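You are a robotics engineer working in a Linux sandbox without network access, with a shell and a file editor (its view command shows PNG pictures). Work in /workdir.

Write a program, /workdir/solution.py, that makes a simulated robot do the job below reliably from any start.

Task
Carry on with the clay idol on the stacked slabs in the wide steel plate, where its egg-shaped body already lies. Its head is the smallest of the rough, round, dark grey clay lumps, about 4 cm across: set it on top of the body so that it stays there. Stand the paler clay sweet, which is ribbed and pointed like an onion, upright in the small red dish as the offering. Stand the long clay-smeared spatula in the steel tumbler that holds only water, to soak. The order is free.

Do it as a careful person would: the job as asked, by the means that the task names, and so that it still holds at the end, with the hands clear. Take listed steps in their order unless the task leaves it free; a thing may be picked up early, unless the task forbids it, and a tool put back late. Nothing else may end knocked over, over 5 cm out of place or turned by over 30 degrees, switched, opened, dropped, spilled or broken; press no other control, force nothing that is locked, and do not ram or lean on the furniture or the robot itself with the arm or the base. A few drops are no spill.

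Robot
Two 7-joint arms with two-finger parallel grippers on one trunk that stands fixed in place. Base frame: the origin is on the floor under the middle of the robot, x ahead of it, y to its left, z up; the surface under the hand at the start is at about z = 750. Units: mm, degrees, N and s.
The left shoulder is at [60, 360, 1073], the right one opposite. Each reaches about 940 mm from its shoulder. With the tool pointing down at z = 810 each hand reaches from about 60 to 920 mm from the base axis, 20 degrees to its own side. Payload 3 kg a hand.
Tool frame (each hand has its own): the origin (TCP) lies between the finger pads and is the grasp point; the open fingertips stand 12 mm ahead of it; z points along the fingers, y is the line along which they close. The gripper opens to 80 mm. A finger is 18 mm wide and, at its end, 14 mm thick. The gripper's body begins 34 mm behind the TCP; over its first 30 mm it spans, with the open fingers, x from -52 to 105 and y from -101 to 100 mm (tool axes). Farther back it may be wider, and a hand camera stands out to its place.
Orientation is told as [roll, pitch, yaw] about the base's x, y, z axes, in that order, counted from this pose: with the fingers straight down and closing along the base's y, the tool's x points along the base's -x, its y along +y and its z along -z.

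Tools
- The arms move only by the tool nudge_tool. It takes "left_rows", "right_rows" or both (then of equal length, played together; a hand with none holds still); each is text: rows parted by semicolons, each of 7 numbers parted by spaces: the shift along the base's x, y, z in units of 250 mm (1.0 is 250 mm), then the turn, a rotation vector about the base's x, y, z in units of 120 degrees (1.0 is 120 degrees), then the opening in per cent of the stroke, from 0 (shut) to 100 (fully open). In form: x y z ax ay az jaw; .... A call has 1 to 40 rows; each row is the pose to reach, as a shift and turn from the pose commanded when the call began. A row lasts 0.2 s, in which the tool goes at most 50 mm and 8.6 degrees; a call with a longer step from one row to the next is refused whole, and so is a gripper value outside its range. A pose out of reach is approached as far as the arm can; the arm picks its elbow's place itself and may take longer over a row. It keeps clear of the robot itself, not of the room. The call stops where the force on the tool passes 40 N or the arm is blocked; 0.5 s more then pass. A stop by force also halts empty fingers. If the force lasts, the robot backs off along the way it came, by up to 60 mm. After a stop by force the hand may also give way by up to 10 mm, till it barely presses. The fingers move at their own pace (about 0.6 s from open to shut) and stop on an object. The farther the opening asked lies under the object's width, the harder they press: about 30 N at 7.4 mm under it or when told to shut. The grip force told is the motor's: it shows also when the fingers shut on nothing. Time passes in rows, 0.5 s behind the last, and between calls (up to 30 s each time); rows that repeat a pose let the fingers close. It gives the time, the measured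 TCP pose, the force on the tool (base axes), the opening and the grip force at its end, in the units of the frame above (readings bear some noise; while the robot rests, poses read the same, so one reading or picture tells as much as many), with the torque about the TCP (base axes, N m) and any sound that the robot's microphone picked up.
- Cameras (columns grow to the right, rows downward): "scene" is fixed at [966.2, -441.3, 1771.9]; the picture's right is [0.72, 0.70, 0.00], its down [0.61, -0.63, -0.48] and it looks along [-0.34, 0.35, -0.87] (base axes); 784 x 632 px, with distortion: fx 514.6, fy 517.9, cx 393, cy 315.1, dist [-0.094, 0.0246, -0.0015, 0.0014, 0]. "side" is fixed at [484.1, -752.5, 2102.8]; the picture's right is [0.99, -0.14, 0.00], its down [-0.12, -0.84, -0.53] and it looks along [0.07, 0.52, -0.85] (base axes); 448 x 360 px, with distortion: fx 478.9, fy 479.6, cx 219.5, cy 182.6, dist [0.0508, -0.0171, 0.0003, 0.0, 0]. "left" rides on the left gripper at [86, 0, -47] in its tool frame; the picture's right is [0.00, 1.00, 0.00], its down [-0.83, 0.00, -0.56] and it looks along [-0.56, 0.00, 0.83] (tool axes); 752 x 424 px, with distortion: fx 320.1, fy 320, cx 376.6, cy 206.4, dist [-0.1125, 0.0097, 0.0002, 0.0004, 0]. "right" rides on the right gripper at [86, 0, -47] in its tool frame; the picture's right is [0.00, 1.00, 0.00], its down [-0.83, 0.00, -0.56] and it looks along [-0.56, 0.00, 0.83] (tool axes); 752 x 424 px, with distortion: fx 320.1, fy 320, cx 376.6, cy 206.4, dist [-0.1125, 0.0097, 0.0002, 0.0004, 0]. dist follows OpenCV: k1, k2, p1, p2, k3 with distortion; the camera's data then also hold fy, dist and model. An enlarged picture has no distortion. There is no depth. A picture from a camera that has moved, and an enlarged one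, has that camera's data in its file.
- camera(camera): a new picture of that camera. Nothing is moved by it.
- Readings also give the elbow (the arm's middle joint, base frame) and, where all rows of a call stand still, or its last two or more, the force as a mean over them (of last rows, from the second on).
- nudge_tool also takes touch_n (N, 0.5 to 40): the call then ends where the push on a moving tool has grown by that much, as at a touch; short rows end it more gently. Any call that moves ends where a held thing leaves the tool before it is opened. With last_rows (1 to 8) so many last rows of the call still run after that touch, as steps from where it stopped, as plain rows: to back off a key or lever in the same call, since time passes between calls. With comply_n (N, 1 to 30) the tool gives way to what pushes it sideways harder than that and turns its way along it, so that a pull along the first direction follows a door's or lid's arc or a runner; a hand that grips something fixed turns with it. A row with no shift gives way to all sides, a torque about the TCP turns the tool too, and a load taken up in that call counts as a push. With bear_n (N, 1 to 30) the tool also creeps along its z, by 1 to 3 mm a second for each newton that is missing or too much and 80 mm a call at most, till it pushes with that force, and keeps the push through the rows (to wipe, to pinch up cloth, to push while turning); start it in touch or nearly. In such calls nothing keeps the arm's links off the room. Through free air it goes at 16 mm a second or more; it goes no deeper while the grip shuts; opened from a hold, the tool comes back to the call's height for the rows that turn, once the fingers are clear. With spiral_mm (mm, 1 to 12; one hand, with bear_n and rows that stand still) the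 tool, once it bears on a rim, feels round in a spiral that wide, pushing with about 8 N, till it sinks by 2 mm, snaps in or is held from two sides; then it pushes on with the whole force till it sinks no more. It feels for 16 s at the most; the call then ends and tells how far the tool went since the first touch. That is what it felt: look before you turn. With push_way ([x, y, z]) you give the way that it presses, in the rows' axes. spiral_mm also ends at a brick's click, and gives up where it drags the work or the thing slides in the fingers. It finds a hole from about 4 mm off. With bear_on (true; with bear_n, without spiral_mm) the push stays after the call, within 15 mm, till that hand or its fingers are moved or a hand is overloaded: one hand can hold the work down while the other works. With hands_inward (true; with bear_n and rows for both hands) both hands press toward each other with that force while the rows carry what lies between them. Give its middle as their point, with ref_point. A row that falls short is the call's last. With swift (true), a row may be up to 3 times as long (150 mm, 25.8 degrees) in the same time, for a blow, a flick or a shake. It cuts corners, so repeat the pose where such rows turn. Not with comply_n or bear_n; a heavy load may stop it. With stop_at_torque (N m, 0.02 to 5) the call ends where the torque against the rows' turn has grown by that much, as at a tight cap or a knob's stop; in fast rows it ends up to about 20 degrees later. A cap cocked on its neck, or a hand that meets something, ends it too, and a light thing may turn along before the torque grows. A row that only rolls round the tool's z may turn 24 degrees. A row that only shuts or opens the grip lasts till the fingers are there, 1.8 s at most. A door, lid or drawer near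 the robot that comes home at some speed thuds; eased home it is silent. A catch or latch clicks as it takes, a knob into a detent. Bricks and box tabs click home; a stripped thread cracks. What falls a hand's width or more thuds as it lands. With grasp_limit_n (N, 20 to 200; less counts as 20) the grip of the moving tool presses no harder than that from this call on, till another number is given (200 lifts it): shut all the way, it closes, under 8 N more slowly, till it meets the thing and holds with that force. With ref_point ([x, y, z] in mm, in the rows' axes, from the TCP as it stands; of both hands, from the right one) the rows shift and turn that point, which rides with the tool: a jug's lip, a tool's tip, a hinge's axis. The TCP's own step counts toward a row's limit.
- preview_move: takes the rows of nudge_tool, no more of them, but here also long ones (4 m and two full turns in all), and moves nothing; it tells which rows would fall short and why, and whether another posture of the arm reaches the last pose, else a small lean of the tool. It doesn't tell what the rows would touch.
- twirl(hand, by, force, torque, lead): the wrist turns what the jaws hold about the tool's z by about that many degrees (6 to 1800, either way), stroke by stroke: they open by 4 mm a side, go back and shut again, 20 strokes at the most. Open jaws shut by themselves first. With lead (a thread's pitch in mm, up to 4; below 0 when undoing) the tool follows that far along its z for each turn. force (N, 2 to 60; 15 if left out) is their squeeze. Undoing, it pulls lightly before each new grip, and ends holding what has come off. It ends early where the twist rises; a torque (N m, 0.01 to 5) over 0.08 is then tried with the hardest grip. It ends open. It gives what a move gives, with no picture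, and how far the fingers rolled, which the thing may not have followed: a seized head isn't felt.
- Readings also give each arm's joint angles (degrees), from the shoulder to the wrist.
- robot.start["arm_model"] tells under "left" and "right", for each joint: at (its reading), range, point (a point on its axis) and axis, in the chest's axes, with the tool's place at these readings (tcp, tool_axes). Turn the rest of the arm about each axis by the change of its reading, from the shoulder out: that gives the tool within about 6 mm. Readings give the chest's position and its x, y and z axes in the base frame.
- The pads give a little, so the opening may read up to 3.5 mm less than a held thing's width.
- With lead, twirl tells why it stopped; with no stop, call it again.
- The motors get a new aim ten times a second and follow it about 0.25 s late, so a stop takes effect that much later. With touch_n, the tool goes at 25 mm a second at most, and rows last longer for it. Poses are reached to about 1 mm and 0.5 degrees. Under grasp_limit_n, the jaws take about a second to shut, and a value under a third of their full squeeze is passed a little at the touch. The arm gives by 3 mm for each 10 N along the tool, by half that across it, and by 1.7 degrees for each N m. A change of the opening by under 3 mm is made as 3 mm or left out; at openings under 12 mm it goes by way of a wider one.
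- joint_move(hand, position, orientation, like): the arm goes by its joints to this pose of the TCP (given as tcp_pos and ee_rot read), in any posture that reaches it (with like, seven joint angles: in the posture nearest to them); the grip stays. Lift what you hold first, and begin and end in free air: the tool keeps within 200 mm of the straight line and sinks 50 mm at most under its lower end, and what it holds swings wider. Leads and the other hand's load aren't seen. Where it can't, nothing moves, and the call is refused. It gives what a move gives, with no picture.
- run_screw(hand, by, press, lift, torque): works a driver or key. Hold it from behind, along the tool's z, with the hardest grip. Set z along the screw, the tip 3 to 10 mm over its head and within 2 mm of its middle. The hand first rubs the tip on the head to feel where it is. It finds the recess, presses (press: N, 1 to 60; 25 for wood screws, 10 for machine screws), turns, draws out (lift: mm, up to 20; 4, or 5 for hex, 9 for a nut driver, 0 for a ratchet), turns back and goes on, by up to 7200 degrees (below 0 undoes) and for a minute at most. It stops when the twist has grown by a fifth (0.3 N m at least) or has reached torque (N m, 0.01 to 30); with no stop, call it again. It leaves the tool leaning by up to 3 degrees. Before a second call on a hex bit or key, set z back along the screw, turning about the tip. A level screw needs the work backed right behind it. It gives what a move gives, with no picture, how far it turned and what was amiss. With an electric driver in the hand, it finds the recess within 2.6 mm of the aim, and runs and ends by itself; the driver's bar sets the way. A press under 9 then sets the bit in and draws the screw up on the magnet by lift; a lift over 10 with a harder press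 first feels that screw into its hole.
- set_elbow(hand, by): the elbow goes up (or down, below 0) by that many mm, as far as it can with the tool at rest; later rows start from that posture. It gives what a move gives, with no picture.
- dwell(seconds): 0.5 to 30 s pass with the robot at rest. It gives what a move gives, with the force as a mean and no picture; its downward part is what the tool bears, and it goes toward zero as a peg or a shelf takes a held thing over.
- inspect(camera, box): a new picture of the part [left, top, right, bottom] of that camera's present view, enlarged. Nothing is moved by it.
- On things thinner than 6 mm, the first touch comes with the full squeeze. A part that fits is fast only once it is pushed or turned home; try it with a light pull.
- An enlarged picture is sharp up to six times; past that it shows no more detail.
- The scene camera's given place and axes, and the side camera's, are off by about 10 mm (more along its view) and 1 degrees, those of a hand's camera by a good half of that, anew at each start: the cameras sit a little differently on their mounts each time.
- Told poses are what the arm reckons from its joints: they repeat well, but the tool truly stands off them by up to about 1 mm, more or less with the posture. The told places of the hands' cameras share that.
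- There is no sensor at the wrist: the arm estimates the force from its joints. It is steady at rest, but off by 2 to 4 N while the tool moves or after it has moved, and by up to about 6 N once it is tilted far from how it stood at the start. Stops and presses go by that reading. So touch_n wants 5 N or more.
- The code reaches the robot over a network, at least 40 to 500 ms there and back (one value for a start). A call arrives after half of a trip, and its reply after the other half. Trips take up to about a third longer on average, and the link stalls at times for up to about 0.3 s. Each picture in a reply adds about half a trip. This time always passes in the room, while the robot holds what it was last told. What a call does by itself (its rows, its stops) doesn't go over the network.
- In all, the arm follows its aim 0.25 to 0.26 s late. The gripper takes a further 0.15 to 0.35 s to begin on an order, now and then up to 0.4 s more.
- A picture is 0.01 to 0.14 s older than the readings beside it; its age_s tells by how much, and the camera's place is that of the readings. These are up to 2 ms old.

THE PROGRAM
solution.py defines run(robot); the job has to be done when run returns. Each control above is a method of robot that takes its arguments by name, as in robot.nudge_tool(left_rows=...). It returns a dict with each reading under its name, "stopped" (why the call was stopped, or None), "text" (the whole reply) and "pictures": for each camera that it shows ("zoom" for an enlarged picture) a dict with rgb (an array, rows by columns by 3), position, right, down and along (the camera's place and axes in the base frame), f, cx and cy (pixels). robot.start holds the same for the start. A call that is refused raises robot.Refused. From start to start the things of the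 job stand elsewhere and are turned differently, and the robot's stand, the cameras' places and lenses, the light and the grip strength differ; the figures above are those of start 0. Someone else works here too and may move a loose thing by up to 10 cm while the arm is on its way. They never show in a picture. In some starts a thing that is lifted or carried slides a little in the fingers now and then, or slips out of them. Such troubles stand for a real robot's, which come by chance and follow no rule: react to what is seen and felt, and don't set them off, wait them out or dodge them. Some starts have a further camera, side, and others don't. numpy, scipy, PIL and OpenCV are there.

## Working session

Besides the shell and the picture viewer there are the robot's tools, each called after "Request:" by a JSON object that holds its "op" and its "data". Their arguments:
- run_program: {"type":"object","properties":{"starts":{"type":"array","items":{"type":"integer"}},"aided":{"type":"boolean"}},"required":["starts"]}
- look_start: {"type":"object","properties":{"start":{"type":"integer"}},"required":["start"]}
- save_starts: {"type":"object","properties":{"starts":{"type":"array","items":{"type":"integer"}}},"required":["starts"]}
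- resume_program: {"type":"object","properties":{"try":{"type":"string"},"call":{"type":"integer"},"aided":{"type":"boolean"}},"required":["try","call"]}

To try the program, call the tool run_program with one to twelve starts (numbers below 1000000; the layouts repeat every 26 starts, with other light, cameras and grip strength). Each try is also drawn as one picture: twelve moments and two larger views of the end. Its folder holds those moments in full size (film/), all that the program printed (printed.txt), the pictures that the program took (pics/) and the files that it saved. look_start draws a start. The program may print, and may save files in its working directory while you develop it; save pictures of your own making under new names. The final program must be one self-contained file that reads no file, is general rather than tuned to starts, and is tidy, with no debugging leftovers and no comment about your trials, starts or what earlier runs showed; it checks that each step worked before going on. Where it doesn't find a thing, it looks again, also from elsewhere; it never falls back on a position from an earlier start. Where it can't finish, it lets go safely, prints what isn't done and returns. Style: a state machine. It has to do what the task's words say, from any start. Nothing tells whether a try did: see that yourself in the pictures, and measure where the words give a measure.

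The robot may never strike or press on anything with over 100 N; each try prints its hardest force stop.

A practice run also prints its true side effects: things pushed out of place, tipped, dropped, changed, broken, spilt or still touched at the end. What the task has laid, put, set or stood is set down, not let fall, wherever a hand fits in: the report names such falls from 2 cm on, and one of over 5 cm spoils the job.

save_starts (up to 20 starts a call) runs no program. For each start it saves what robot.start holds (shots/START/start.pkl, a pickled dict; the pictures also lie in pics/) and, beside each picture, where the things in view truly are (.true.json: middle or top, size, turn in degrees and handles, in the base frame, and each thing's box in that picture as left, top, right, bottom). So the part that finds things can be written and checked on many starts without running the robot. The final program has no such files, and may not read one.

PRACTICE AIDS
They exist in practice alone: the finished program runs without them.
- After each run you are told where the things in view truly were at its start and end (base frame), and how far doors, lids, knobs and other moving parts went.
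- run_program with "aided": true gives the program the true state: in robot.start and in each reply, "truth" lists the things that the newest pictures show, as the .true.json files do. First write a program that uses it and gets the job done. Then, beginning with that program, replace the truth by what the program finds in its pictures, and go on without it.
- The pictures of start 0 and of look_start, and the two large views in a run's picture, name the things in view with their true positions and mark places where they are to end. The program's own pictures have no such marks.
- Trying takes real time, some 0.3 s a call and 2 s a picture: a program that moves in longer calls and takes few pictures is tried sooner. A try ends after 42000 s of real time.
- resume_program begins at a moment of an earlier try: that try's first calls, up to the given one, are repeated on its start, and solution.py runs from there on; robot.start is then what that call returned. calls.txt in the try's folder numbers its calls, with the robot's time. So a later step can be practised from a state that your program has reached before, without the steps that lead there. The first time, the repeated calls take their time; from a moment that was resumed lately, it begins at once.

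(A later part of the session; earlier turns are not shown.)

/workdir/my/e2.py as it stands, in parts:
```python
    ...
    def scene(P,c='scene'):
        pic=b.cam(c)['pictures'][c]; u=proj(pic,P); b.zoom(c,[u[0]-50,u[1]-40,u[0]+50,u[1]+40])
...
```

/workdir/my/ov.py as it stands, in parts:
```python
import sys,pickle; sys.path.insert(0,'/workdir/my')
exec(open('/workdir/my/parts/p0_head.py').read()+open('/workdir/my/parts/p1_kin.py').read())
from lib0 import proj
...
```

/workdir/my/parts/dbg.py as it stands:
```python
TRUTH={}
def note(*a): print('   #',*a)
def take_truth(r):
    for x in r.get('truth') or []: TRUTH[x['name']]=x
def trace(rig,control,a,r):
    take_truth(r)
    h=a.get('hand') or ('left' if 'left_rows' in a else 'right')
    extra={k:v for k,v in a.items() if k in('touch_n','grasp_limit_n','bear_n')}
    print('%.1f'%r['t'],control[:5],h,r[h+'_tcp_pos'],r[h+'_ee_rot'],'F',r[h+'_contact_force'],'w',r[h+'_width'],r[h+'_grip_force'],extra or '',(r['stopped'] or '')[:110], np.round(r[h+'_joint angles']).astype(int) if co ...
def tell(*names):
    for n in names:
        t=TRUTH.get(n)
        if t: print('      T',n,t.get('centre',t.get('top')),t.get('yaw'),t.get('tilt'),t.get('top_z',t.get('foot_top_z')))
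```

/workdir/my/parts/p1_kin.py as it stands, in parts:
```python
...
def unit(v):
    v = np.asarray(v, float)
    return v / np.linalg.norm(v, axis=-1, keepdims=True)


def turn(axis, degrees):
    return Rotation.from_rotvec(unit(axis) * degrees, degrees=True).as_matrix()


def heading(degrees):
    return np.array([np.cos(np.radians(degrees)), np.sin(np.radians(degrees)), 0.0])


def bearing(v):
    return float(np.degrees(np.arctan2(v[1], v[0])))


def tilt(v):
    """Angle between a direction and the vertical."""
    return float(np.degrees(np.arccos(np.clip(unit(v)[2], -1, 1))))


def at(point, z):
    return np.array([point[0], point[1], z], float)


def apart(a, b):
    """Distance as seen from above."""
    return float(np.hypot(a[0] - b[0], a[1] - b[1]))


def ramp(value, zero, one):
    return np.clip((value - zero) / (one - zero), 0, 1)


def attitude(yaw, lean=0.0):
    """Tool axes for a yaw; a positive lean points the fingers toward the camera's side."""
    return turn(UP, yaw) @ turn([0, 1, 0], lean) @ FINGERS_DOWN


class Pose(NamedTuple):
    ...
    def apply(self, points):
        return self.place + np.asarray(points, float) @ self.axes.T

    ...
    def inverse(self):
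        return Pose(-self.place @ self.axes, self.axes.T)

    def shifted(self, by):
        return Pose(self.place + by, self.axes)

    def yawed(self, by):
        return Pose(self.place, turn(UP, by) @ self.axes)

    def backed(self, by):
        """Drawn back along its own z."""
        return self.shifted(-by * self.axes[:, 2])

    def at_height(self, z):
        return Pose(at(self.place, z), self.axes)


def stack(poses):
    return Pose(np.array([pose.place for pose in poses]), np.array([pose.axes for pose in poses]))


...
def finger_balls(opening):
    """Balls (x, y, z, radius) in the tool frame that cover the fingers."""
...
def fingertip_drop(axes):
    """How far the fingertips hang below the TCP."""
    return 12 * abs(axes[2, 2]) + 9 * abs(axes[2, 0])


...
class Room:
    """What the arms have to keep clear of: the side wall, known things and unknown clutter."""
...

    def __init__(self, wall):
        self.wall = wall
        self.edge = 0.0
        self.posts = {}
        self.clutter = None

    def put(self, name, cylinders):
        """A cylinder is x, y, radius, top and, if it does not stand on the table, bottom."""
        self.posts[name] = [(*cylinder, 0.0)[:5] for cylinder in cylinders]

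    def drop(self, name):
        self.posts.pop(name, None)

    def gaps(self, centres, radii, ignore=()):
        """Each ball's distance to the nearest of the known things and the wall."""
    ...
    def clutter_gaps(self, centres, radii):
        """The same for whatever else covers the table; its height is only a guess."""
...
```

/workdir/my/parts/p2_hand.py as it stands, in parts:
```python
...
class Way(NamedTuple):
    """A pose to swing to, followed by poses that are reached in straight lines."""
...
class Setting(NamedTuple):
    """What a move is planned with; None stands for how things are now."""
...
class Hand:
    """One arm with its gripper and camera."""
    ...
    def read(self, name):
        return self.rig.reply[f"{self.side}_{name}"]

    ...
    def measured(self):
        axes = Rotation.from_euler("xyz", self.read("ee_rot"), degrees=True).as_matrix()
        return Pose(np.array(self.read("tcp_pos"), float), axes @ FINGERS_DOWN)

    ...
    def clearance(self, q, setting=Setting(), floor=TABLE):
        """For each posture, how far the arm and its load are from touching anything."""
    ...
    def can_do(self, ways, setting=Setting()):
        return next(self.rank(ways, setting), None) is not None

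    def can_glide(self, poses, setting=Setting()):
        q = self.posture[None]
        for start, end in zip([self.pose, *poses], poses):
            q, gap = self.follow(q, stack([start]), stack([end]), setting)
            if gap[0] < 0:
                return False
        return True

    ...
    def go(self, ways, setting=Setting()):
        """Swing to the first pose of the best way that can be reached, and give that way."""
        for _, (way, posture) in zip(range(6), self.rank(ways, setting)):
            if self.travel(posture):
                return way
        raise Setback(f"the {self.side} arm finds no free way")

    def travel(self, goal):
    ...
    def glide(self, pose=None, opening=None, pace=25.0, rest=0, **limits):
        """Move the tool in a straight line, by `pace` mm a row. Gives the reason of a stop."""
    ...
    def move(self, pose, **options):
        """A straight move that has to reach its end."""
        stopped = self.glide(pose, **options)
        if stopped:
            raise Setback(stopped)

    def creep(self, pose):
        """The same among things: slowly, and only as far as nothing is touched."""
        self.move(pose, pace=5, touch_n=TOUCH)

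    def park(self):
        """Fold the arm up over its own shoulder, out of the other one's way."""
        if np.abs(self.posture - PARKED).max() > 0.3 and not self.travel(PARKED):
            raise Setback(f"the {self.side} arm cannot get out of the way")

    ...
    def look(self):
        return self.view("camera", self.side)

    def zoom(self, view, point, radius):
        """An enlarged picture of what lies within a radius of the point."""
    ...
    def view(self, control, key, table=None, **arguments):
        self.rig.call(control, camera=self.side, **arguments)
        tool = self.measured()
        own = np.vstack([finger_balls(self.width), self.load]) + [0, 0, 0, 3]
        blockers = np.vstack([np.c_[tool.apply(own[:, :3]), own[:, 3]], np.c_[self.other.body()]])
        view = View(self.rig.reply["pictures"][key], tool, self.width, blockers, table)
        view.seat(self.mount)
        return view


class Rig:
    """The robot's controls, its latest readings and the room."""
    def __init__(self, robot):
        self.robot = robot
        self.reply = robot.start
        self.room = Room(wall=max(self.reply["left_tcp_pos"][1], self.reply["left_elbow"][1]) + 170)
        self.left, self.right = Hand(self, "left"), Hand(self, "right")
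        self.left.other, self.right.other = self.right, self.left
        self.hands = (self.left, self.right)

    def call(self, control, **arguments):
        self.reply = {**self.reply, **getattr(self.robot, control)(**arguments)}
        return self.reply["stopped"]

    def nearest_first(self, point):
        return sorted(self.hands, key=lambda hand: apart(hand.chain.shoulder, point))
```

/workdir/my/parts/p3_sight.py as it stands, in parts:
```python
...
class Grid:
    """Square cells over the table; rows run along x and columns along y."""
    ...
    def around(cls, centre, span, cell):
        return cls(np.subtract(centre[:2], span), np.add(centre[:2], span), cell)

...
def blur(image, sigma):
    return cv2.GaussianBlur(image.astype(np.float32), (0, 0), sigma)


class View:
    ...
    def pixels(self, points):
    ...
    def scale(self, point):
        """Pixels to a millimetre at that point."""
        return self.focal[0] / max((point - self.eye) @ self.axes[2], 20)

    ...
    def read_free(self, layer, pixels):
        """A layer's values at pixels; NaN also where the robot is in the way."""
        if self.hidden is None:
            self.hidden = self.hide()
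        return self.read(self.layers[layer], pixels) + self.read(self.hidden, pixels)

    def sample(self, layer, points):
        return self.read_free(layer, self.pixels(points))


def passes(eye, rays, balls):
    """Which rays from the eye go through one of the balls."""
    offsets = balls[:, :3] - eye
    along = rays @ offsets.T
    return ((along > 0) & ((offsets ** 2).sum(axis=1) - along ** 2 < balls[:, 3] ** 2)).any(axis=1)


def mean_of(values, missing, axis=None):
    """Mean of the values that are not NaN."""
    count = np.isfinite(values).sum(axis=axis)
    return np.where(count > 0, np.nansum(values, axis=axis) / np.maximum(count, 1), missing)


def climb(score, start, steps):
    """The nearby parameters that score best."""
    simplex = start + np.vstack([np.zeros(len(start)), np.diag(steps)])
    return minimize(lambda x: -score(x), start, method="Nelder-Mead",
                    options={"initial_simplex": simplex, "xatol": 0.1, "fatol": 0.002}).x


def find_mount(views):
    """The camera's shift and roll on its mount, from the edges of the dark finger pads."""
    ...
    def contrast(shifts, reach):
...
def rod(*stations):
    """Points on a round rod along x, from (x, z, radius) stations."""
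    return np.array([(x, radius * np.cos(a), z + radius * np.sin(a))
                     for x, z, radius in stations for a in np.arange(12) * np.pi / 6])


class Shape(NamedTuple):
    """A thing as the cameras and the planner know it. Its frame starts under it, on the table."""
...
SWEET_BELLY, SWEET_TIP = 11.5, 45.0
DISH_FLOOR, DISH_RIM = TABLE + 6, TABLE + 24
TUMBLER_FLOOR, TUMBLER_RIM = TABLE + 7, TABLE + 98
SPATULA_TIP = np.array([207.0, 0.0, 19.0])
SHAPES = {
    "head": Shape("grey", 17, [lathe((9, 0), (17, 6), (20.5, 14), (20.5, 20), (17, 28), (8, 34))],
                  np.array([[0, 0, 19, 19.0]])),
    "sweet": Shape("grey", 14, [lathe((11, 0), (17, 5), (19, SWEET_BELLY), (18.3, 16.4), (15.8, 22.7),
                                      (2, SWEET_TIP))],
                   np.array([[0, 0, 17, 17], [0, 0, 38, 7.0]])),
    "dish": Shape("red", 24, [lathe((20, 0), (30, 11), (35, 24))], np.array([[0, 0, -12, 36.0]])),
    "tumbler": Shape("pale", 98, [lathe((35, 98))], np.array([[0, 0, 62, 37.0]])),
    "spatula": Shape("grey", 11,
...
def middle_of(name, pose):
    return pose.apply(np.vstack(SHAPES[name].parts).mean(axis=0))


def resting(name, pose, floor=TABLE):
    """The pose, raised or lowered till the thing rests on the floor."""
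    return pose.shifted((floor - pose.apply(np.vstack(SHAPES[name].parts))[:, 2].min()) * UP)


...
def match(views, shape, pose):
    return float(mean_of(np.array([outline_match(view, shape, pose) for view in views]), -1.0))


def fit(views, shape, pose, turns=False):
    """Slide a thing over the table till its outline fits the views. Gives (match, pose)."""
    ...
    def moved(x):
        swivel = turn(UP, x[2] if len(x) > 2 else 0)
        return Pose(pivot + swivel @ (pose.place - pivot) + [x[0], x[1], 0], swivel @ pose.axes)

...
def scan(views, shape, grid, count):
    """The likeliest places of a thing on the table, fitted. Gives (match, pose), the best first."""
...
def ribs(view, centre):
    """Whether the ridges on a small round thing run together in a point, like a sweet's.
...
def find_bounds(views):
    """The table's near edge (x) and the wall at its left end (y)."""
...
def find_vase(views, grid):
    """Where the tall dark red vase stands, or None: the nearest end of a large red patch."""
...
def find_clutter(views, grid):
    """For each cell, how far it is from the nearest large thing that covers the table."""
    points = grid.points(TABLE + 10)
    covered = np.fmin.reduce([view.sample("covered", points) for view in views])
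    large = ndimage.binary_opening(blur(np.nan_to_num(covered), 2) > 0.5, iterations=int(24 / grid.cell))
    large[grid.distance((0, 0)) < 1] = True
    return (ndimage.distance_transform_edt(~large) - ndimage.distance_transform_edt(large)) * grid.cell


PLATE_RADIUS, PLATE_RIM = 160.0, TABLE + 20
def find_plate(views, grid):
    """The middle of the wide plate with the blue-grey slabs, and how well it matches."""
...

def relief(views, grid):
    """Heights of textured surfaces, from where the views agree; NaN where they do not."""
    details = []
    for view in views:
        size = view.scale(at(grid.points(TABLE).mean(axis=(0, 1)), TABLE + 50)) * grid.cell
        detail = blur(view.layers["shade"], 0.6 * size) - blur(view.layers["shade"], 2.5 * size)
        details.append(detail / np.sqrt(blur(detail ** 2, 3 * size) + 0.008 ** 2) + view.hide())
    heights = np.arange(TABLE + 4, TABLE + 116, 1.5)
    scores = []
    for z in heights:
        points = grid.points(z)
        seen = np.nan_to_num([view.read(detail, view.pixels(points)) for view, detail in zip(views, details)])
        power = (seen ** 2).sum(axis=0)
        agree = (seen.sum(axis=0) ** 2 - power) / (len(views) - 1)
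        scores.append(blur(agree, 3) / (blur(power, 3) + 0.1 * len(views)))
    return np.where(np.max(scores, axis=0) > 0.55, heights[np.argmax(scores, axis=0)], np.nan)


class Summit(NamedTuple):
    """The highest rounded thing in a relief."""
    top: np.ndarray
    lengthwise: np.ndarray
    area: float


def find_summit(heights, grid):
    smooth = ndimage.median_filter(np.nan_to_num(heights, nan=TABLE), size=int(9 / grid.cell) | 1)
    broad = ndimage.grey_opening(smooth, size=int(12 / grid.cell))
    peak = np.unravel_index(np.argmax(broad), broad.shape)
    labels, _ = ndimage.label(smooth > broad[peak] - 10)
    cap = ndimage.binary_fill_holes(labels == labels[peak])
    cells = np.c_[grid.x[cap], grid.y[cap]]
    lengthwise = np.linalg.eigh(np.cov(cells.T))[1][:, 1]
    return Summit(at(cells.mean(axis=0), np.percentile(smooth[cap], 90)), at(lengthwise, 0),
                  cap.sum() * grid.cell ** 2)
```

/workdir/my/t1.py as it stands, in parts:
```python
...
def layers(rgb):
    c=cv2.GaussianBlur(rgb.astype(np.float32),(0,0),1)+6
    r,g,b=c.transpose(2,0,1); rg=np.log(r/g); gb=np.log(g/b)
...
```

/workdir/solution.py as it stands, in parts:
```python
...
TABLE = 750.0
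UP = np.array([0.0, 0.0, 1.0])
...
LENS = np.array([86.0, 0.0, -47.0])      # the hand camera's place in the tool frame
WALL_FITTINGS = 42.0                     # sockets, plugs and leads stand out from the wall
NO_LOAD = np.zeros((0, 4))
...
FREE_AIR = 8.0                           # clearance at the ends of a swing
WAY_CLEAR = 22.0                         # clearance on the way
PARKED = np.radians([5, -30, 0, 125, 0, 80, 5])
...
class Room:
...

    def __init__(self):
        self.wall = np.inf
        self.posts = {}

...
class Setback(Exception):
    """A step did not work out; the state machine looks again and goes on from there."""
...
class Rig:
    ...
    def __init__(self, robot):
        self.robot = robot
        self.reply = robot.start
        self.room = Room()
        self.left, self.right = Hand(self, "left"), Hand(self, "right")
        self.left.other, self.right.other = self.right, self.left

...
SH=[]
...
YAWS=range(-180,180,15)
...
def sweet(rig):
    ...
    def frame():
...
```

View /workdir/my/a.png

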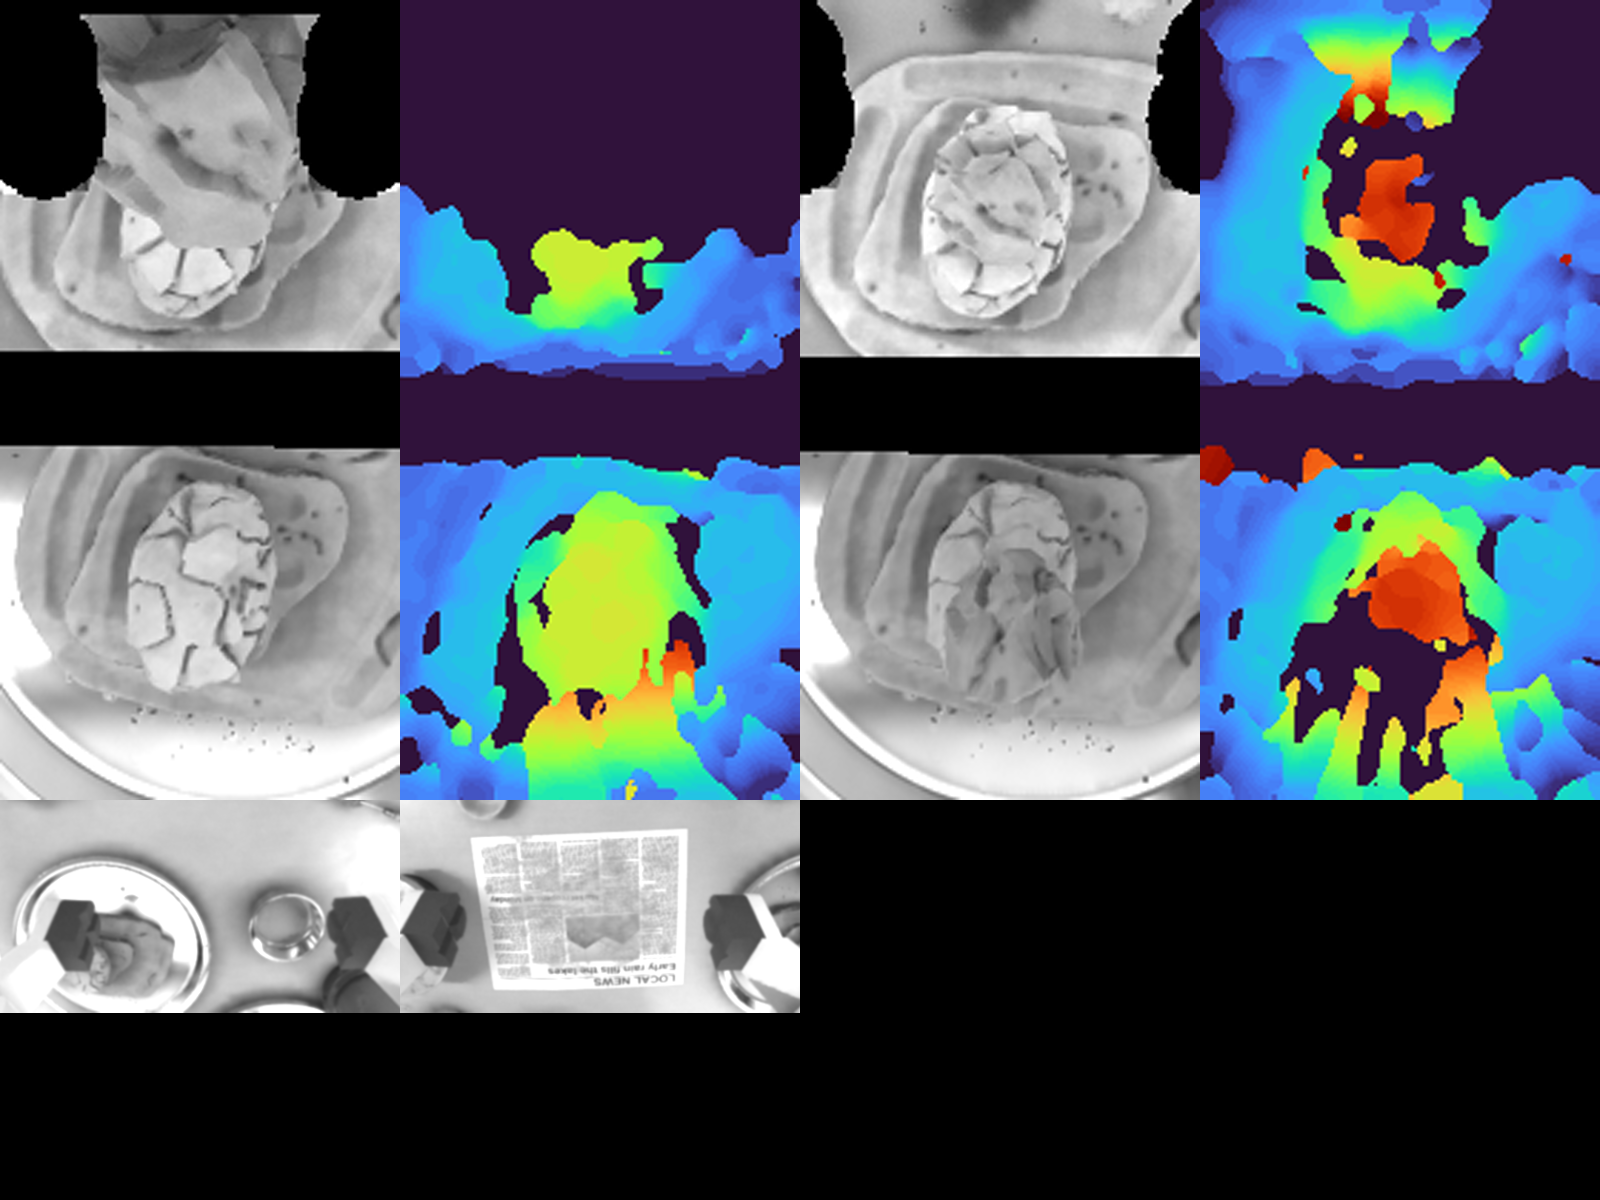

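```bash
cd /workdir; python - <<'E'
p='/workdir/my/parts/p3_sight.py'; s=open(p).read()
s=s.replace('''    def sample(self, layer, points):
        return self.read_free(layer, self.pixels(points))
''','''    def sample(self, layer, points):
        return self.read_free(layer, self.pixels(points))

    def bring_out_detail(self, point, grain):
        """Add a layer with the texture of that size (mm) at that distance, at even contrast."""
        size = grain * self.scale(point)
        detail = blur(self.layers["shade"], 0.6 * size) - blur(self.layers["shade"], 2.5 * size)
        self.layers["detail"] = detail / np.sqrt(blur(detail ** 2, 3 * size) + 0.008 ** 2)
''')
a=s.index("def relief(views, grid):"); 
s=s[:a]+'''def relief(views, grid):
    """Heights of textured surfaces, from where the views agree; NaN where they do not."""
    for view in views:
        view.bring_out_detail(grid.points(TABLE + 50).mean(axis=(0, 1)), grid.cell)
    heights = np.arange(TABLE + 4, TABLE + 116, 1.5)
    scores = []
    for z in heights:
        points = grid.points(z)
        seen = np.nan_to_num([view.sample("detail", points) for view in views])
        power = (seen ** 2).sum(axis=0)
        agree = (seen.sum(axis=0) ** 2 - power) / (len(views) - 1)
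        scores.append(blur(agree, 3) / (blur(power, 3) + 0.1 * len(views)))
    return np.where(np.max(scores, axis=0) > 0.5, heights[np.argmax(scores, axis=0)], np.nan)


class Summit(NamedTuple):
    """The highest rounded thing in a relief."""
    top: np.ndarray
    lengthwise: np.ndarray
    area: float
    spots: np.ndarray                    # points on it ...
    marks: np.ndarray                    # ... and their texture


def find_summit(views, grid):
    heights = ndimage.median_filter(np.nan_to_num(relief(views, grid), nan=TABLE), size=7)
    broad = ndimage.grey_opening(heights, size=int(11 / grid.cell))
    peak = np.unravel_index(np.argmax(broad), broad.shape)
    labels, _ = ndimage.label(ndimage.binary_opening(heights > broad[peak] - 10, iterations=4))
    cap = ndimage.binary_fill_holes(labels == labels[peak])
    spots = grid.points(np.maximum(heights, broad[peak] - 10))[cap]
    lengthwise = np.linalg.eigh(np.cov(spots[:, :2].T))[1][:, 1]
    marks = mean_of(np.array([view.sample("detail", spots) for view in views]), 0.0, axis=0)
    return Summit(at(spots.mean(axis=0), np.percentile(spots[:, 2], 90)), at(lengthwise, 0),
                  cap.sum() * grid.cell ** 2, spots, marks)


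def find_again(view, summit):
    """How far a summit lies from where it was measured, by its texture. Gives (likeness, shift)."""
    view.bring_out_detail(summit.top, 1.0)

    def likeness(shifts):
        seen = view.sample("detail", summit.spots + np.c_[shifts, np.zeros(len(shifts))][:, None])
        marks = np.isfinite(seen) * summit.marks
        seen = np.nan_to_num(seen)
        power = np.sqrt((seen ** 2).sum(axis=1) * (marks ** 2).sum(axis=1))
        return (seen * marks).sum(axis=1) / (power + 0.05 * len(summit.marks))

    shifts = np.mgrid[-12:13, -12:13].reshape(2, -1).T.astype(float)
    shift = climb(lambda x: likeness(x[None])[0], shifts[np.argmax(likeness(shifts))], [0.5, 0.5])
    return float(likeness(shift[None])[0]), at(shift, 0)


'''
s=s.replace("np.array([[0, 0, 19, 19.0]])","np.array([[0, 0, 18, 19.5]])").replace("np.array([[0, 0, -12, 36.0]])","np.array([[0, 0, -9, 33.0]])").replace("np.array([[0, 0, 62, 37.0]])","np.array([[0, 0, 64, 34.0]])")
s=s.replace("    large[grid.distance((0, 0)) < 1] = True\n","")
open(p,'w').write(s)
p='/workdir/my/parts/p2_hand.py'; s=open(p).read()
s=s.replace("own = np.vstack([finger_balls(self.width), self.load]) + [0, 0, 0, 3]","own = np.vstack([finger_balls(self.width) + [0, 0, 0, 3], self.load + [0, 0, 0, 7]])")
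s=s.replace('''        self.room = Room(wall=max(self.reply["left_tcp_pos"][1], self.reply["left_elbow"][1]) + 170)
''','''        self.room = Room()
''')
s=s.replace('''        self.hands = (self.left, self.right)
''','''        self.hands = (self.left, self.right)
        centres, radii = self.left.body()
        self.room.wall = (centres[:, 1] + radii).max() + WALL_FITTINGS + WAY_CLEAR
''')
s=s.replace('''    def park(self):''','''    def withdraw(self, along):
        """Draw back along the fingers, then rise till the hand is above the loose things."""
        for distance in (along, along / 2, 0):
            back = self.pose.backed(distance)
            carried = self.carried()
            lowest = (back.apply(carried[:, :3])[:, 2] - carried[:, 3]).min()
            poses = [back, back.shifted(max(SWING_FLOOR + FREE_AIR + 4 - lowest, 0) * UP)]
            if not distance or self.can_glide(poses, Setting(ignore=tuple(self.room.posts)), slack=6):
                for pose in poses:
                    if np.linalg.norm(pose.place - self.pose.place) > 1:
                        self.move(pose, pace=15)
                return

    def park(self):''')
s=s.replace("def can_glide(self, poses, setting=Setting()):","def can_glide(self, poses, setting=Setting(), slack=2):").replace("            if gap[0] < 0:\n","            if gap[0] < -slack:\n")
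open(p,'w').write(s)
p='/workdir/my/parts/p1_kin.py'; s=open(p).read()
s=s.replace('''    def __init__(self, wall):
        self.wall = wall
''','''    def __init__(self):
        self.wall = np.inf
''')
open(p,'w').write(s)
E
cat > my/parts/p4_scene.py <<'E'
# --------------------------------------------------------------------------- what is where

# Places of the hand cameras for a survey: hand, x, y and the tool's lean. The further ones are
# only used when something is still missing.
SURVEY_HEIGHT = TABLE + 430
STANDS = ([("right", 370, -200, 25), ("left", 370, 200, 25), ("right", 370, -470, 25),
           ("left", 400, 360, 20), ("left", 440, 40, 8)],
          [("left", 300, 0, 30), ("left", 540, 250, 15), ("right", 300, -330, 30),
           ("right", 540, -200, 15), ("right", 500, -600, 15)])
REACH = 780.0                            # how far from a shoulder things are looked for
GOOD_MATCH = {"head": 0.5, "sweet": 0.55, "dish": 0.45, "tumbler": 0.42, "spatula": 0.55}
RIBBED = 0.71                            # between a rough lump's share and a sweet's
SWEET_LYING = 118.0                      # its tilt when it has fallen over


def viewing(point, distance, slants=(0,), leans=(20, 32, 8)):
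    """Ways to put a hand camera at that distance from a point, so far off the vertical."""
    ways = []
    for slant in slants:
        for rank, lean in enumerate(leans):
            if -28 <= slant + lean - LENS_PITCH <= 2:
                for yaw in range(-180, 180, 30):
                    axes = attitude(yaw, lean)
                    eye = point + distance * turn(heading(yaw + 90), -slant) @ UP
                    ways.append(Way(0.5 * rank + abs(slant - slants[0]) / 5, [Pose(eye - axes @ LENS, axes)]))
    return ways


class Scene:
    """Finds the things of the job and keeps the planner's room in step with what is seen."""

    def __init__(self, rig):
        self.rig, self.room = rig, rig.room
        self.poses = {}
        self.plate = None
        self.body = None
        self.calibrated = False

    def note(self, name, pose):
        self.poses[name] = pose
        balls = SHAPES[name].balls
        self.room.put(name, [(x, y, radius + 3, z + radius + 1)
                             for (x, y, z), radius in zip(pose.apply(balls[:, :3]), balls[:, 3])])

    def forget(self, name):
        self.poses.pop(name, None)
        self.room.drop(name)

    def within_reach(self, point):
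        return any(apart(hand.chain.shoulder, point) < REACH for hand in self.rig.hands)

    def area(self, centre=None, span=140):
        """A grid over the table, or over the part of it around a point."""
        low, high = np.array([self.room.edge - 30, -900]), np.array([1050, self.room.wall + 15])
        if centre is not None:
            low, high = centre[:2] - span, centre[:2] + span
        return Grid(low, high, 2.5)

    # the survey

    def survey(self, wanted):
        """Look over the whole table for the wanted things, from further places if need be."""
        views = []
        for stands in STANDS:
            for side, x, y, lean in stands:
                hand, axes = getattr(self.rig, side), attitude(0, lean)
                way = Way(0, [Pose(np.array([x, y, SURVEY_HEIGHT]) - axes @ LENS, axes)])
                if not hand.can_do([way]):
                    hand.other.park()
                if hand.can_do([way]):
                    hand.go([way])
                    views.append((hand, hand.look()))
                if not self.calibrated and len(views) == 2:
                    self.room.edge, self.room.wall = find_bounds([view for _, view in views])
            if not self.calibrated:
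                self.calibrate(views)
            missing = self.find_things([view for _, view in views], wanted)
            if not missing:
                break
            wanted = missing

    def calibrate(self, views):
        """Seat the cameras by their fingers, then measure what does not move."""
        for hand in self.rig.hands:
            hand.mount = find_mount([view for taker, view in views if taker is hand])
        views = [view for _, view in views]
        self.room.edge, self.room.wall = find_bounds(views)
        grid = self.area()
        self.room.clutter = grid, find_clutter(views, grid)
        vase = find_vase(views, grid)
        if vase is not None:
            self.room.put("vase", [(*vase[:2], 80, TABLE + 430), (*vase[:2], 150, TABLE + 750, TABLE + 380)])
        self.calibrated = True

    def find_things(self, views, wanted):
        """Note the wanted things that the views show, and give those that they do not."""
        grid, missing = self.area(), set(wanted)
        if self.plate is None:
            likeness, centre = find_plate(views, grid)
            if likeness > 0.7:
                self.plate = centre
                self.room.put("plate", [(*centre[:2], PLATE_RADIUS + 3, PLATE_RIM)])
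                self.room.put("idol", [(*centre[:2], 75, TABLE + 105)])
        if self.plate is not None:
            missing.discard("plate")
        for name in ("dish", "tumbler", "spatula"):
            if name in wanted and self.take_best(name, views, grid):
                missing.discard(name)
        for name in missing & {"head", "sweet"}:
            self.forget(name)
        for likeness, pose in scan(views, SHAPES["sweet"], grid, 8):
            if not missing & {"head", "sweet"} or likeness < 0.35:
                break
            if self.within_reach(pose.place) and not self.is_taken(pose.place):
                missing -= self.examine(pose.place, missing)
        return missing

    def take_best(self, name, views, grid):
        for likeness, pose in scan(views, SHAPES[name], grid, 3):
            if likeness > GOOD_MATCH[name] and self.within_reach(middle_of(name, pose)):
                self.note(name, pose)
                return True
        return False

    def is_taken(self, point):
        """Whether a known thing lies there, so that it cannot be a loose lump or sweet."""
        return self.room.gaps(at(point, TABLE + 5)[None], np.zeros(1), ("dish",))[0] < 6

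    # closer looks

    def bring_camera(self, ways, point, hands=None):
        """Take one of the ways with whichever hand can, and give that hand."""
        for hand in hands or self.rig.nearest_first(point):
            for beside in (None, PARKED):
                if hand.can_do(ways, Setting(beside=beside)):
                    if beside is not None:
                        hand.other.park()
                    hand.go(ways)
                    return hand
        raise Setback("no camera can be brought there")

    def look_down_on(self, point, height=215):
        point = at(point, TABLE)
        ways = [way for extra in (0, 60, 130)
                for way in (Way(way.cost + extra / 30, way.poses)
                            for way in viewing(point, height + extra, (0, 10, -10, -20)))]
        hand = self.bring_camera(ways, point)
        return hand, hand.look()

    def examine(self, point, wanted):
        """Look closely at the small round things near a point; note and give the wanted ones."""
        hand, view = self.look_down_on(point)
        found = set()
        for likeness, pose in scan([view], SHAPES["sweet"], self.area(point, 130), 3):
            if likeness > 0.35 and not self.is_taken(pose.place):
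                name, pose = self.tell_apart(hand.zoom(view, pose.apply(15 * UP), 42), pose)
                if name in wanted and name not in found:
                    self.note(name, pose)
                    found.add(name)
        return found

    def tell_apart(self, view, rough):
        """The head or the sweet, and its pose; None for what is neither."""
        dish = self.poses.get("dish")
        floor = DISH_FLOOR if dish is not None and apart(dish.place, rough.place) < 30 else TABLE
        likeness, upright = fit([view], SHAPES["sweet"], rough.at_height(floor))
        belly = upright.apply(SWEET_BELLY * UP)
        share, tip = ribs(view, belly)
        if share < RIBBED:
            likeness, pose = fit([view], SHAPES["head"], upright)
            return "head" if likeness > GOOD_MATCH["head"] else None, pose
        sight = unit(view.eye - belly)
        astray = tip - (SWEET_TIP - SWEET_BELLY) * (UP - sight * sight[2])
        options = [(likeness + 0.1 * (np.linalg.norm(astray) < 10), upright)]
        tilts = (SWEET_LYING,) if floor == TABLE else (35, 70, 100)
        for angle in tilts if np.linalg.norm(astray) > 6 else ():
            for yaw in (0, 180):
                axes = turn(UP, bearing(astray) + yaw) @ turn([0, 1, 0], angle)
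                pose = resting("sweet", Pose(belly - 14 * axes[:, 2], axes), floor)
                options.append(fit([view], SHAPES["sweet"], pose, turns=True))
        likeness, pose = max(options, key=lambda option: option[0])
        return "sweet" if likeness > GOOD_MATCH["sweet"] else None, pose

    def follow(self, view, name):
        """Check a thing against a new picture, as it may have been moved. Tells whether it is seen."""
        shape, pose = SHAPES[name], self.poses[name]
        likeness, fitted = fit([view], shape, pose)
        if likeness > GOOD_MATCH[name] + 0.2:
            self.note(name, fitted)
            return True
        inside = view.sample(shape.layer, pose.apply(np.vstack(shape.parts) * 0.7
                                                     + np.vstack(shape.parts).mean(axis=0) * 0.3))
        return likeness > 0.25 and mean_of(inside, 0.0) > 0.6

    def watch_neighbours(self, view, but):
        """Note where the dish and the tumbler are now, if the picture shows them elsewhere."""
        for name in {"dish", "tumbler"} & set(self.poses) - {but}:
            here = match([view], SHAPES[name], self.poses[name])
            if here < 0.3:
                for likeness, pose in scan([view], SHAPES[name], self.area(self.poses[name].place), 1):
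                    if likeness > GOOD_MATCH[name] + 0.2:
                        self.note(name, pose)

    # the idol

    def stereo(self, point, height, zoom=None):
        """Four pictures of a place from the corners of a small square above it."""
        corners = np.array([(28, 28, 0), (-28, 28, 0), (-28, -28, 0), (28, -28, 0)], float)
        ways = [Way(way.cost, [way.poses[0].shifted(corner) for corner in corners])
                for way in viewing(at(point, TABLE), height, (0, 10), (28, 20))]
        hand = self.bring_camera(ways, point, [self.rig.left, self.rig.right])
        first, views = hand.pose, []
        for corner in corners:
            if views:
                hand.move(first.shifted(corner - corners[0]), rest=2)
            view = hand.look()
            views.append(hand.zoom(view, at(point, TABLE + 60), zoom) if zoom else view)
        return views

    def summit_near(self, point):
        return find_summit(self.stereo(point, 270, zoom=55), Grid.around(point, 55, 1.0))

    def find_body(self):
        """Measure the egg-shaped body, the highest thing on the slabs."""
        grid = Grid.around(self.plate, 110, 1.5)
        rough = find_summit(self.stereo(self.plate, 330), grid)
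        body = self.summit_near(rough.top)
        if not (TABLE + 45 < body.top[2] < TABLE + 85 and 700 < body.area < 3000):
            raise Setback("the idol's body is not clear")
        self.body = body
        self.room.put("idol", [(*(body.top + s * body.lengthwise)[:2], 23, body.top[2] + 2) for s in (-12, 12)])


E
cat > my/parts/p5_errands.py <<'E'
# --------------------------------------------------------------------------- the three errands

def hovering(pose, height):
    """Poses that lead down to a grasp or a place, which the camera sees from the first two."""
    near = pose.backed(40)
    high = near.backed(20)
    return [high.at_height(max(height, high.place[2] + 20)), near, pose]


class Errand:
    """Bringing one thing to its place. A grip is the thing's pose in the tool frame."""

    name = ""
    duty = ""
    needs = ()                           # what else has to be found for it
    beside_target = ()                   # what the hand may come close to when it sets the thing down
    opening = 56.0
    least_width = 0.0                    # the jaws stand at least this far apart on the thing
    force = 25

    def __init__(self, scene):
        self.scene, self.room = scene, scene.room

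    @property
    def pose(self):
        return self.scene.poses[self.name]

    def load(self, grip):
        balls = SHAPES[self.name].balls
        return np.c_[grip.apply(balls[:, :3]), balls[:, 3] - 3]

    def setting(self, grip, ignore):
        return Setting(self.least_width + 12, self.load(grip), (self.name, *ignore), PARKED)

    def close(self, hand):
        hand.glide(opening=0, grasp_limit_n=self.force, rest=1)

    def is_held(self, hand):
        return hand.width > self.least_width and hand.squeeze > 2

    def let_go(self, hand):
        hand.glide(opening=hand.width + 6, rest=1)
        hand.load = NO_LOAD
        hand.glide(opening=self.opening)

    def lower(self, hand, pose, early):
        """Go down to a pose till something is felt; that must not be more than `early` before it."""
        stopped = hand.glide(pose, pace=2, touch_n=5)
        if not self.is_held(hand):
            raise Setback(f"the {self.name} has slipped out")
        if np.linalg.norm(hand.pose.place - pose.place) > early:
            raise Setback(f"the {self.name} met something on its way down")
        return bool(stopped)

    def turned_ways(self, tool):
        """How the hand may be turned about its closing axis to lay the thing down, with costs."""
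        return [(0, tool)]

    def resting_places(self, grip, tool):
        """Ways to lay the thing down on a free part of the table that both hands can reach."""
        spots = np.mgrid[330:520:30, -330:340:30].reshape(2, -1).T.astype(float)
        spots = np.c_[spots, np.full(len(spots), TABLE + 10)]
        spots = spots[spots[:, 0] > self.room.edge + 90]
        room = np.minimum(self.room.gaps(spots, 0, (self.name,)), self.room.clutter_gaps(spots, 0))
        costs = 6 * ramp(room, 140, 40) + np.hypot(spots[:, 0] - 420, spots[:, 1]) / 150
        ways = []
        for k in np.argsort(costs)[:10]:
            for extra, turned in self.turned_ways(tool):
                for yaw in range(-180, 180, 30):
                    thing = turned.yawed(yaw) @ grip
                    thing = resting(self.name, thing.shifted(at(spots[k] - middle_of(self.name, thing), 0)))
                    end = (thing @ grip.inverse()).shifted(UP)
                    ways.append(Way(costs[k] + extra, [end.shifted(115 * UP), end.shifted(15 * UP), end]))
        return ways


class HeadErrand(Errand):
    name, duty = "head", "the head is not on the idol's body"
    needs, beside_target = ("plate",), ("idol",)
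    least_width = 27.0

    def grasps(self):
        return [Way(abs(lean) / 12, hovering(Pose(self.pose.apply(18.5 * UP), attitude(yaw, lean)),
                                             SWING_FLOOR + 30 + max(lean, -2 * lean) / 3))
                for lean in (0, 10, -10, 20, -18, 30, 36, 42) for yaw in YAWS]

    def close(self, hand):
        """The clay is soft, so the jaws close in small steps till they just press on it."""
        for opening in np.arange(45, self.least_width, -3.1):
            hand.glide(opening=opening, grasp_limit_n=20)
            if hand.squeeze > 4:
                hand.glide(rest=1)
                if hand.squeeze > 4:
                    return

    def is_held(self, hand):
        return hand.width > self.least_width and hand.squeeze > 0.8

    def deliveries(self, grip, tool):
        body, ways = self.scene.body, []
        for yaw in YAWS:
            turned = tool.yawed(yaw)
            end = turned.shifted(body.top - (turned @ grip).place)
            low = end.shifted(14 * UP).backed(18)
            ways.append(Way(2 * abs(turned.axes[:, 1] @ body.lengthwise),
                            [low.shifted(45 * UP), low, end.shifted(10 * UP), end]))
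        return ways

    def set_down(self, hand, way):
        _, low, over, end = way.poses
        hand.creep(low)
        view = hand.look()
        likeness, shift = find_again(hand.zoom(view, self.scene.body.top, 40), self.scene.body)
        if likeness < 0.3:
            self.scene.body = None
            raise Setback("the body is not where it was")
        hand.creep(over.shifted(shift))
        if not self.lower(hand, end.shifted(shift - 10 * UP), early=20):
            raise Setback("the head did not meet the body")
        hand.glide(hand.pose.shifted(-4 * UP), pace=2, rest=3)
        hand.glide(hand.pose.shifted(3 * UP), pace=2)
        self.let_go(hand)
        self.scene.note("head", Pose(self.scene.body.top + shift))
        hand.move(hand.pose.shifted(20 * UP).backed(40), pace=10)

    def is_done(self):
        body = self.scene.body
        summit = self.scene.summit_near(body.top)
        return summit.top[2] > body.top[2] + 22 and apart(summit.top, body.top) < 20


class SweetErrand(Errand):
    name, duty = "sweet", "the sweet does not stand in the red dish"
    needs, beside_target = ("dish",), ("dish",)
    least_width = 28.0

    def grasps(self):
        """Upright, it is taken by its belly from any side; fallen, so that it can be turned up."""
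        axis = self.pose.axes[:, 2]
        if tilt(axis) < 15:
            choices = [(abs(lean) / 10, yaw, lean) for lean in (0, 10, -10, 20, 30, 38) for yaw in YAWS]
        else:
            choices = [((45 - lean if yaw == 0 else lean + 25) / 8, bearing(axis) + yaw + skew, lean)
                       for lean in range(-25, 46, 5) for yaw in (0, 180) for skew in (0,)]
        belly = self.pose.apply(SWEET_BELLY * UP)
        dish = self.scene.poses.get("dish")
        in_dish = dish is not None and apart(dish.place, belly) < 30
        tips = max(belly[2] - (2 if tilt(axis) < 15 else 9), DISH_RIM + 1.5 if in_dish else 0)
        ways = []
        for cost, yaw, lean in choices:
            axes = attitude(yaw, lean)
            rise = tips + fingertip_drop(axes) - belly[2]
            place = belly + rise * (UP - axes[:, 2]) / (1 + abs(axes[2, 2]))
            ways.append(Way(cost, hovering(Pose(place, axes), SWING_FLOOR + 30 + max(lean, -2 * lean) / 3)))
        return ways

    def turned_ways(self, tool):
        return [(0, Pose(tool.place, turn(tool.axes[:, 1], angle) @ tool.axes)) for angle in range(-75, 76, 5)]

    def resting_places(self, grip, tool):
        ways = super().resting_places(grip, tool)
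        tilts = [tilt((way.poses[-1] @ grip).axes[:, 2]) for way in ways]
        limit = max(tilt((tool @ grip).axes[:, 2]) - 30, 1)
        return [Way(way.cost + angle / 3, way.poses) for way, angle in zip(ways, tilts) if angle < limit]

    def deliveries(self, grip, tool):
        """The fingers do not fit into the dish: they stop just over its rim."""
        dish, ways = self.scene.poses["dish"], []
        for _, leaned in self.turned_ways(tool):
            angle = tilt((leaned @ grip).axes[:, 2])
            for yaw in YAWS if angle < 4 else ():
                turned = leaned.yawed(yaw)
                end = turned.shifted(dish.place - (turned @ grip).place)
                end = end.at_height(max(end.place[2] + DISH_FLOOR - TABLE,
                                        DISH_RIM + 1 + fingertip_drop(end.axes)))
                over = end.shifted(12 * UP)
                ways.append(Way(0, [over.backed(35).at_height(SWING_FLOOR + 38), over.backed(35), over, end]))
        return ways

    def set_down(self, hand, way):
        planned = self.scene.poses["dish"].place
        for pose in way.poses[1:3]:
            if not self.scene.follow(hand.look(), "dish"):
                raise Setback("the dish is not where it was")
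            shift = self.scene.poses["dish"].place - planned
            if not hand.can_glide([way.poses[-1].shifted(shift)], Setting(ignore=self.beside_target)):
                raise Setback("the way to the dish is not free")
            hand.creep(pose.shifted(shift))
        self.lower(hand, way.poses[-1].shifted(shift), early=11)
        self.let_go(hand)
        self.scene.note("sweet", Pose(at(planned + shift, DISH_FLOOR)))
        hand.move(hand.pose.backed(40), pace=10)

    def is_done(self):
        dish = self.scene.poses["dish"]
        self.scene.forget("sweet")
        if not self.scene.examine(dish.place, {"sweet"}):
            return False
        return apart(self.pose.place, dish.place) < 18 and tilt(self.pose.axes[:, 2]) < 15


class SpatulaErrand(Errand):
    name, duty = "spatula", "the spatula does not stand in the tumbler"
    needs, beside_target = ("tumbler",), ("tumbler",)
    opening, least_width, force = 36.0, 6.0, 45

    def grasps(self):
        """By the handle, best with the fingers leaning toward the blade."""
        ways = []
        for along in (60, 45, 75, 88):
            for flip, sign in ((180, 1), (0, -1)):
                for lean in (-18, -10, 0, 10, 20, 28, 35):
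                    axes = attitude(bearing(self.pose.axes[:, 0]) + flip, lean)
                    grasp = Pose(self.pose.apply([along, 0, 0]), axes)
                    grasp = grasp.at_height(TABLE + max(7.5 + along / 10, 2.5 + fingertip_drop(axes)))
                    cost = (35 - sign * lean) / 12 + abs(along - 60) / 15
                    ways.append(Way(cost, [grasp.shifted(125 * UP), grasp.shifted(40 * UP), grasp]))
        return ways

    def deliveries(self, grip, tool):
        """Blade first, leaning a little, through the middle of the tumbler to its floor."""
        middle, ways = self.scene.poses["tumbler"].apply(53 * UP), []
        for cost, lean in ((0, 17), (0.7, 10), (1, 21)):
            for yaw in YAWS:
                axes = turn(UP, yaw) @ turn([0, 1, 0], 92.5 - lean)
                down = turn(UP, yaw) @ turn([0, 1, 0], -lean) @ -UP
                tip = middle + down * (middle[2] - TUMBLER_FLOOR - 1) / -down[2]
                end = Pose(tip - axes @ SPATULA_TIP, axes) @ grip.inverse()
                inside = end.shifted(-65 * down)
                ways.append(Way(cost, [inside.shifted(55 * UP), inside, end]))
        return ways

    def watch(self, hand, way):
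        """The carrying hand cannot see the tumbler, so the other one looks at it from the side."""
        mouth = self.scene.poses["tumbler"].apply(SHAPES["tumbler"].parts[0])
        centre, carrier = mouth.mean(axis=0), np.c_[hand.body()][:-len(hand.load)]
        ways = [view for distance in (270, 340, 420)
                for view in viewing(centre, distance, (35, 45, 25), (0, -12, 10))
                if not passes(view.poses[0].apply(LENS), unit(mouth - view.poses[0].apply(LENS)), carrier).any()]
        lowered = hand.follow(hand.posture[None], stack([hand.pose]), stack([way.poses[-1]]), Setting())[0][0]
        for _, (_, posture) in zip(range(12), hand.other.rank(ways)):
            if hand.other.clearance(posture[None], Setting(beside=lowered))[0] > 0 and hand.other.travel(posture):
                view = hand.other.look()
                if self.scene.follow(view, "tumbler") or self.scene.take_best(
                        "tumbler", [view], self.scene.area(centre)):
                    return
        raise Setback("the tumbler is not where it was")

    def set_down(self, hand, way):
        planned = self.scene.poses["tumbler"].place
        self.watch(hand, way)
        shift = self.scene.poses["tumbler"].place - planned
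        over, inside, end = (pose.shifted(shift) for pose in way.poses)
        if not hand.can_glide([over, inside, end], Setting(ignore=self.beside_target)):
            raise Setback("the way to the tumbler is not free")
        hand.creep(over)
        hand.creep(inside)
        hand.creep(Pose((inside.place + end.place) / 2, end.axes))
        self.lower(hand, end, early=35)
        self.let_go(hand)
        hand.move(hand.pose.backed(60), pace=10)
        self.room.put("spatula", [(*(planned + shift)[:2], 85, TUMBLER_RIM + 95)])
        hand.withdraw(70)

    def is_done(self):
        """Its handle has to show above the tumbler's rim, leaning on it."""
        tumbler = self.scene.poses["tumbler"].place
        handle = Shape("grey", 0, [rod((40, 0, 6.5), (100, 0, 7))], NO_LOAD)
        for height in (340, 420):
            _, view = self.scene.look_down_on(tumbler, height)
            for yaw in range(0, 360, 4):
                for lean in (14, 20, 26, 32):
                    rest = at(tumbler + 26 * heading(yaw), TUMBLER_RIM)
                    if match([view], handle, Pose(rest, turn(UP, yaw) @ turn([0, 1, 0], lean - 90))) > 0.45:
                        return True
        return False


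E
cat > my/parts/p6_job.py <<'E'
# --------------------------------------------------------------------------- the state machine

class Plan(NamedTuple):
    errand: Errand
    hand: Hand
    grasp: Way
    relay: bool                          # only lay the thing down where it can be taken better


class Job:
    """Each state is a method that gives the next state; a setback leads to `recover`."""

    TRIES = 7                            # for each errand
    SETBACKS = 20                        # in all

    def __init__(self, robot):
        self.rig = Rig(robot)
        self.scene = Scene(self.rig)
        self.errands = [kind(self.scene) for kind in (SweetErrand, HeadErrand, SpatulaErrand)]
        self.done = []
        self.count = Counter()
        self.plan = self.grip = None

    def run(self):
        state = self.survey
        while state:
            try:
                state = state()
            except (Setback, self.rig.robot.Refused) as setback:
                print(f"setback in {state.__name__}: {setback}")
                self.count["setbacks"] += 1
                state = self.recover if self.count["setbacks"] < self.SETBACKS else self.finish

    def open_errands(self):
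        return [errand for errand in self.errands
                if errand not in self.done and self.count[errand.name] < self.TRIES]

    # finding and planning

    def survey(self):
        wanted = {name for errand in self.open_errands() for name in (errand.name, *errand.needs)}
        self.scene.survey(wanted)
        return self.choose

    def choose(self):
        """Take up the first errand that can be done now; the spatula, which stands tall, comes last."""
        errands = self.open_errands()
        if not errands:
            return self.review
        known = set(self.scene.poses) | ({"plate"} if self.scene.plate is not None else set())
        errands = [errand for errand in errands if known >= {errand.name, *errand.needs}]
        choices = [(errand, relay) for relay in (False, True) for errand in errands]
        for errand, relay in sorted(choices, key=lambda choice: choice[0].name == "spatula"):
            if errand.name == "head" and self.scene.body is None:
                self.scene.find_body()
            self.plan = self.find_plan(errand, relay)
            if self.plan:
                return self.approach
        self.count["searches"] += 1
        return self.survey if self.count["searches"] < 3 else self.review

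    def find_plan(self, errand, relay):
        """A hand and a grasp from which that hand also gets the thing to its place."""
        grasps = errand.grasps()
        for hand in self.rig.nearest_first(errand.pose.place):
            tried = []
            for grasp, _ in hand.rank(grasps, Setting(errand.opening, None, (errand.name,), PARKED)):
                tool = grasp.poses[-1]
                grip = tool.inverse() @ errand.pose
                kind = np.r_[tool.axes[2], (tool.place - errand.pose.place) @ tool.axes / 100]
                if any(np.abs(kind - other).max() < 0.02 for other in tried):
                    continue
                tried.append(kind)
                ways = errand.resting_places(grip, tool) if relay else errand.deliveries(grip, tool)
                if ways and hand.can_do(ways, errand.setting(grip, () if relay else errand.beside_target)):
                    return Plan(errand, hand, grasp, relay)
                if len(tried) >= 10:
                    break
        return None

    # an errand

    def approach(self):
        """Go down around the thing, checking on the way that nothing has been moved."""
        errand, hand, grasp, _ = self.plan
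        setting = Setting(ignore=(errand.name,))
        planned = errand.pose
        hand.other.park()
        hand.glide(opening=errand.opening)
        hand.go([grasp], setting)
        for stage in (1, 2):
            view = hand.look()
            self.scene.watch_neighbours(view, errand.name)
            if not self.scene.follow(view, errand.name):
                raise Setback(f"the {errand.name} is not where it was")
            poses = [errand.pose @ planned.inverse() @ pose for pose in grasp.poses[stage:]]
            if not hand.can_glide(poses, setting):
                raise Setback(f"the way to the {errand.name} is not free")
            hand.creep(poses[0])
        return self.grasp

    def grasp(self):
        errand, hand = self.plan[:2]
        self.count[errand.name] += 1
        errand.close(hand)
        if not errand.is_held(hand):
            raise Setback(f"the fingers did not get the {errand.name}")
        self.grip = hand.pose.inverse() @ errand.pose
        self.grip.place[1] -= (self.grip.apply(SHAPES[errand.name].balls[0, :3]))[1]
        self.upright = hand.pose
        hand.load = errand.load(self.grip)
        self.scene.forget(errand.name)
        self.count["deliveries"] = 0
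        hand.move(hand.pose.shifted(12 * UP), pace=6)
        hand.withdraw(30)
        return self.lay_down if self.plan.relay else self.deliver

    def deliver(self):
        errand, hand = self.plan[:2]
        self.count["deliveries"] += 1
        way = hand.go(errand.deliveries(self.grip, self.upright), Setting(ignore=errand.beside_target))
        if not errand.is_held(hand):
            raise Setback(f"the {errand.name} has slipped out")
        errand.set_down(hand, way)
        return self.verify

    def lay_down(self):
        errand, hand = self.plan[:2]
        way = hand.go(errand.resting_places(self.grip, self.upright))
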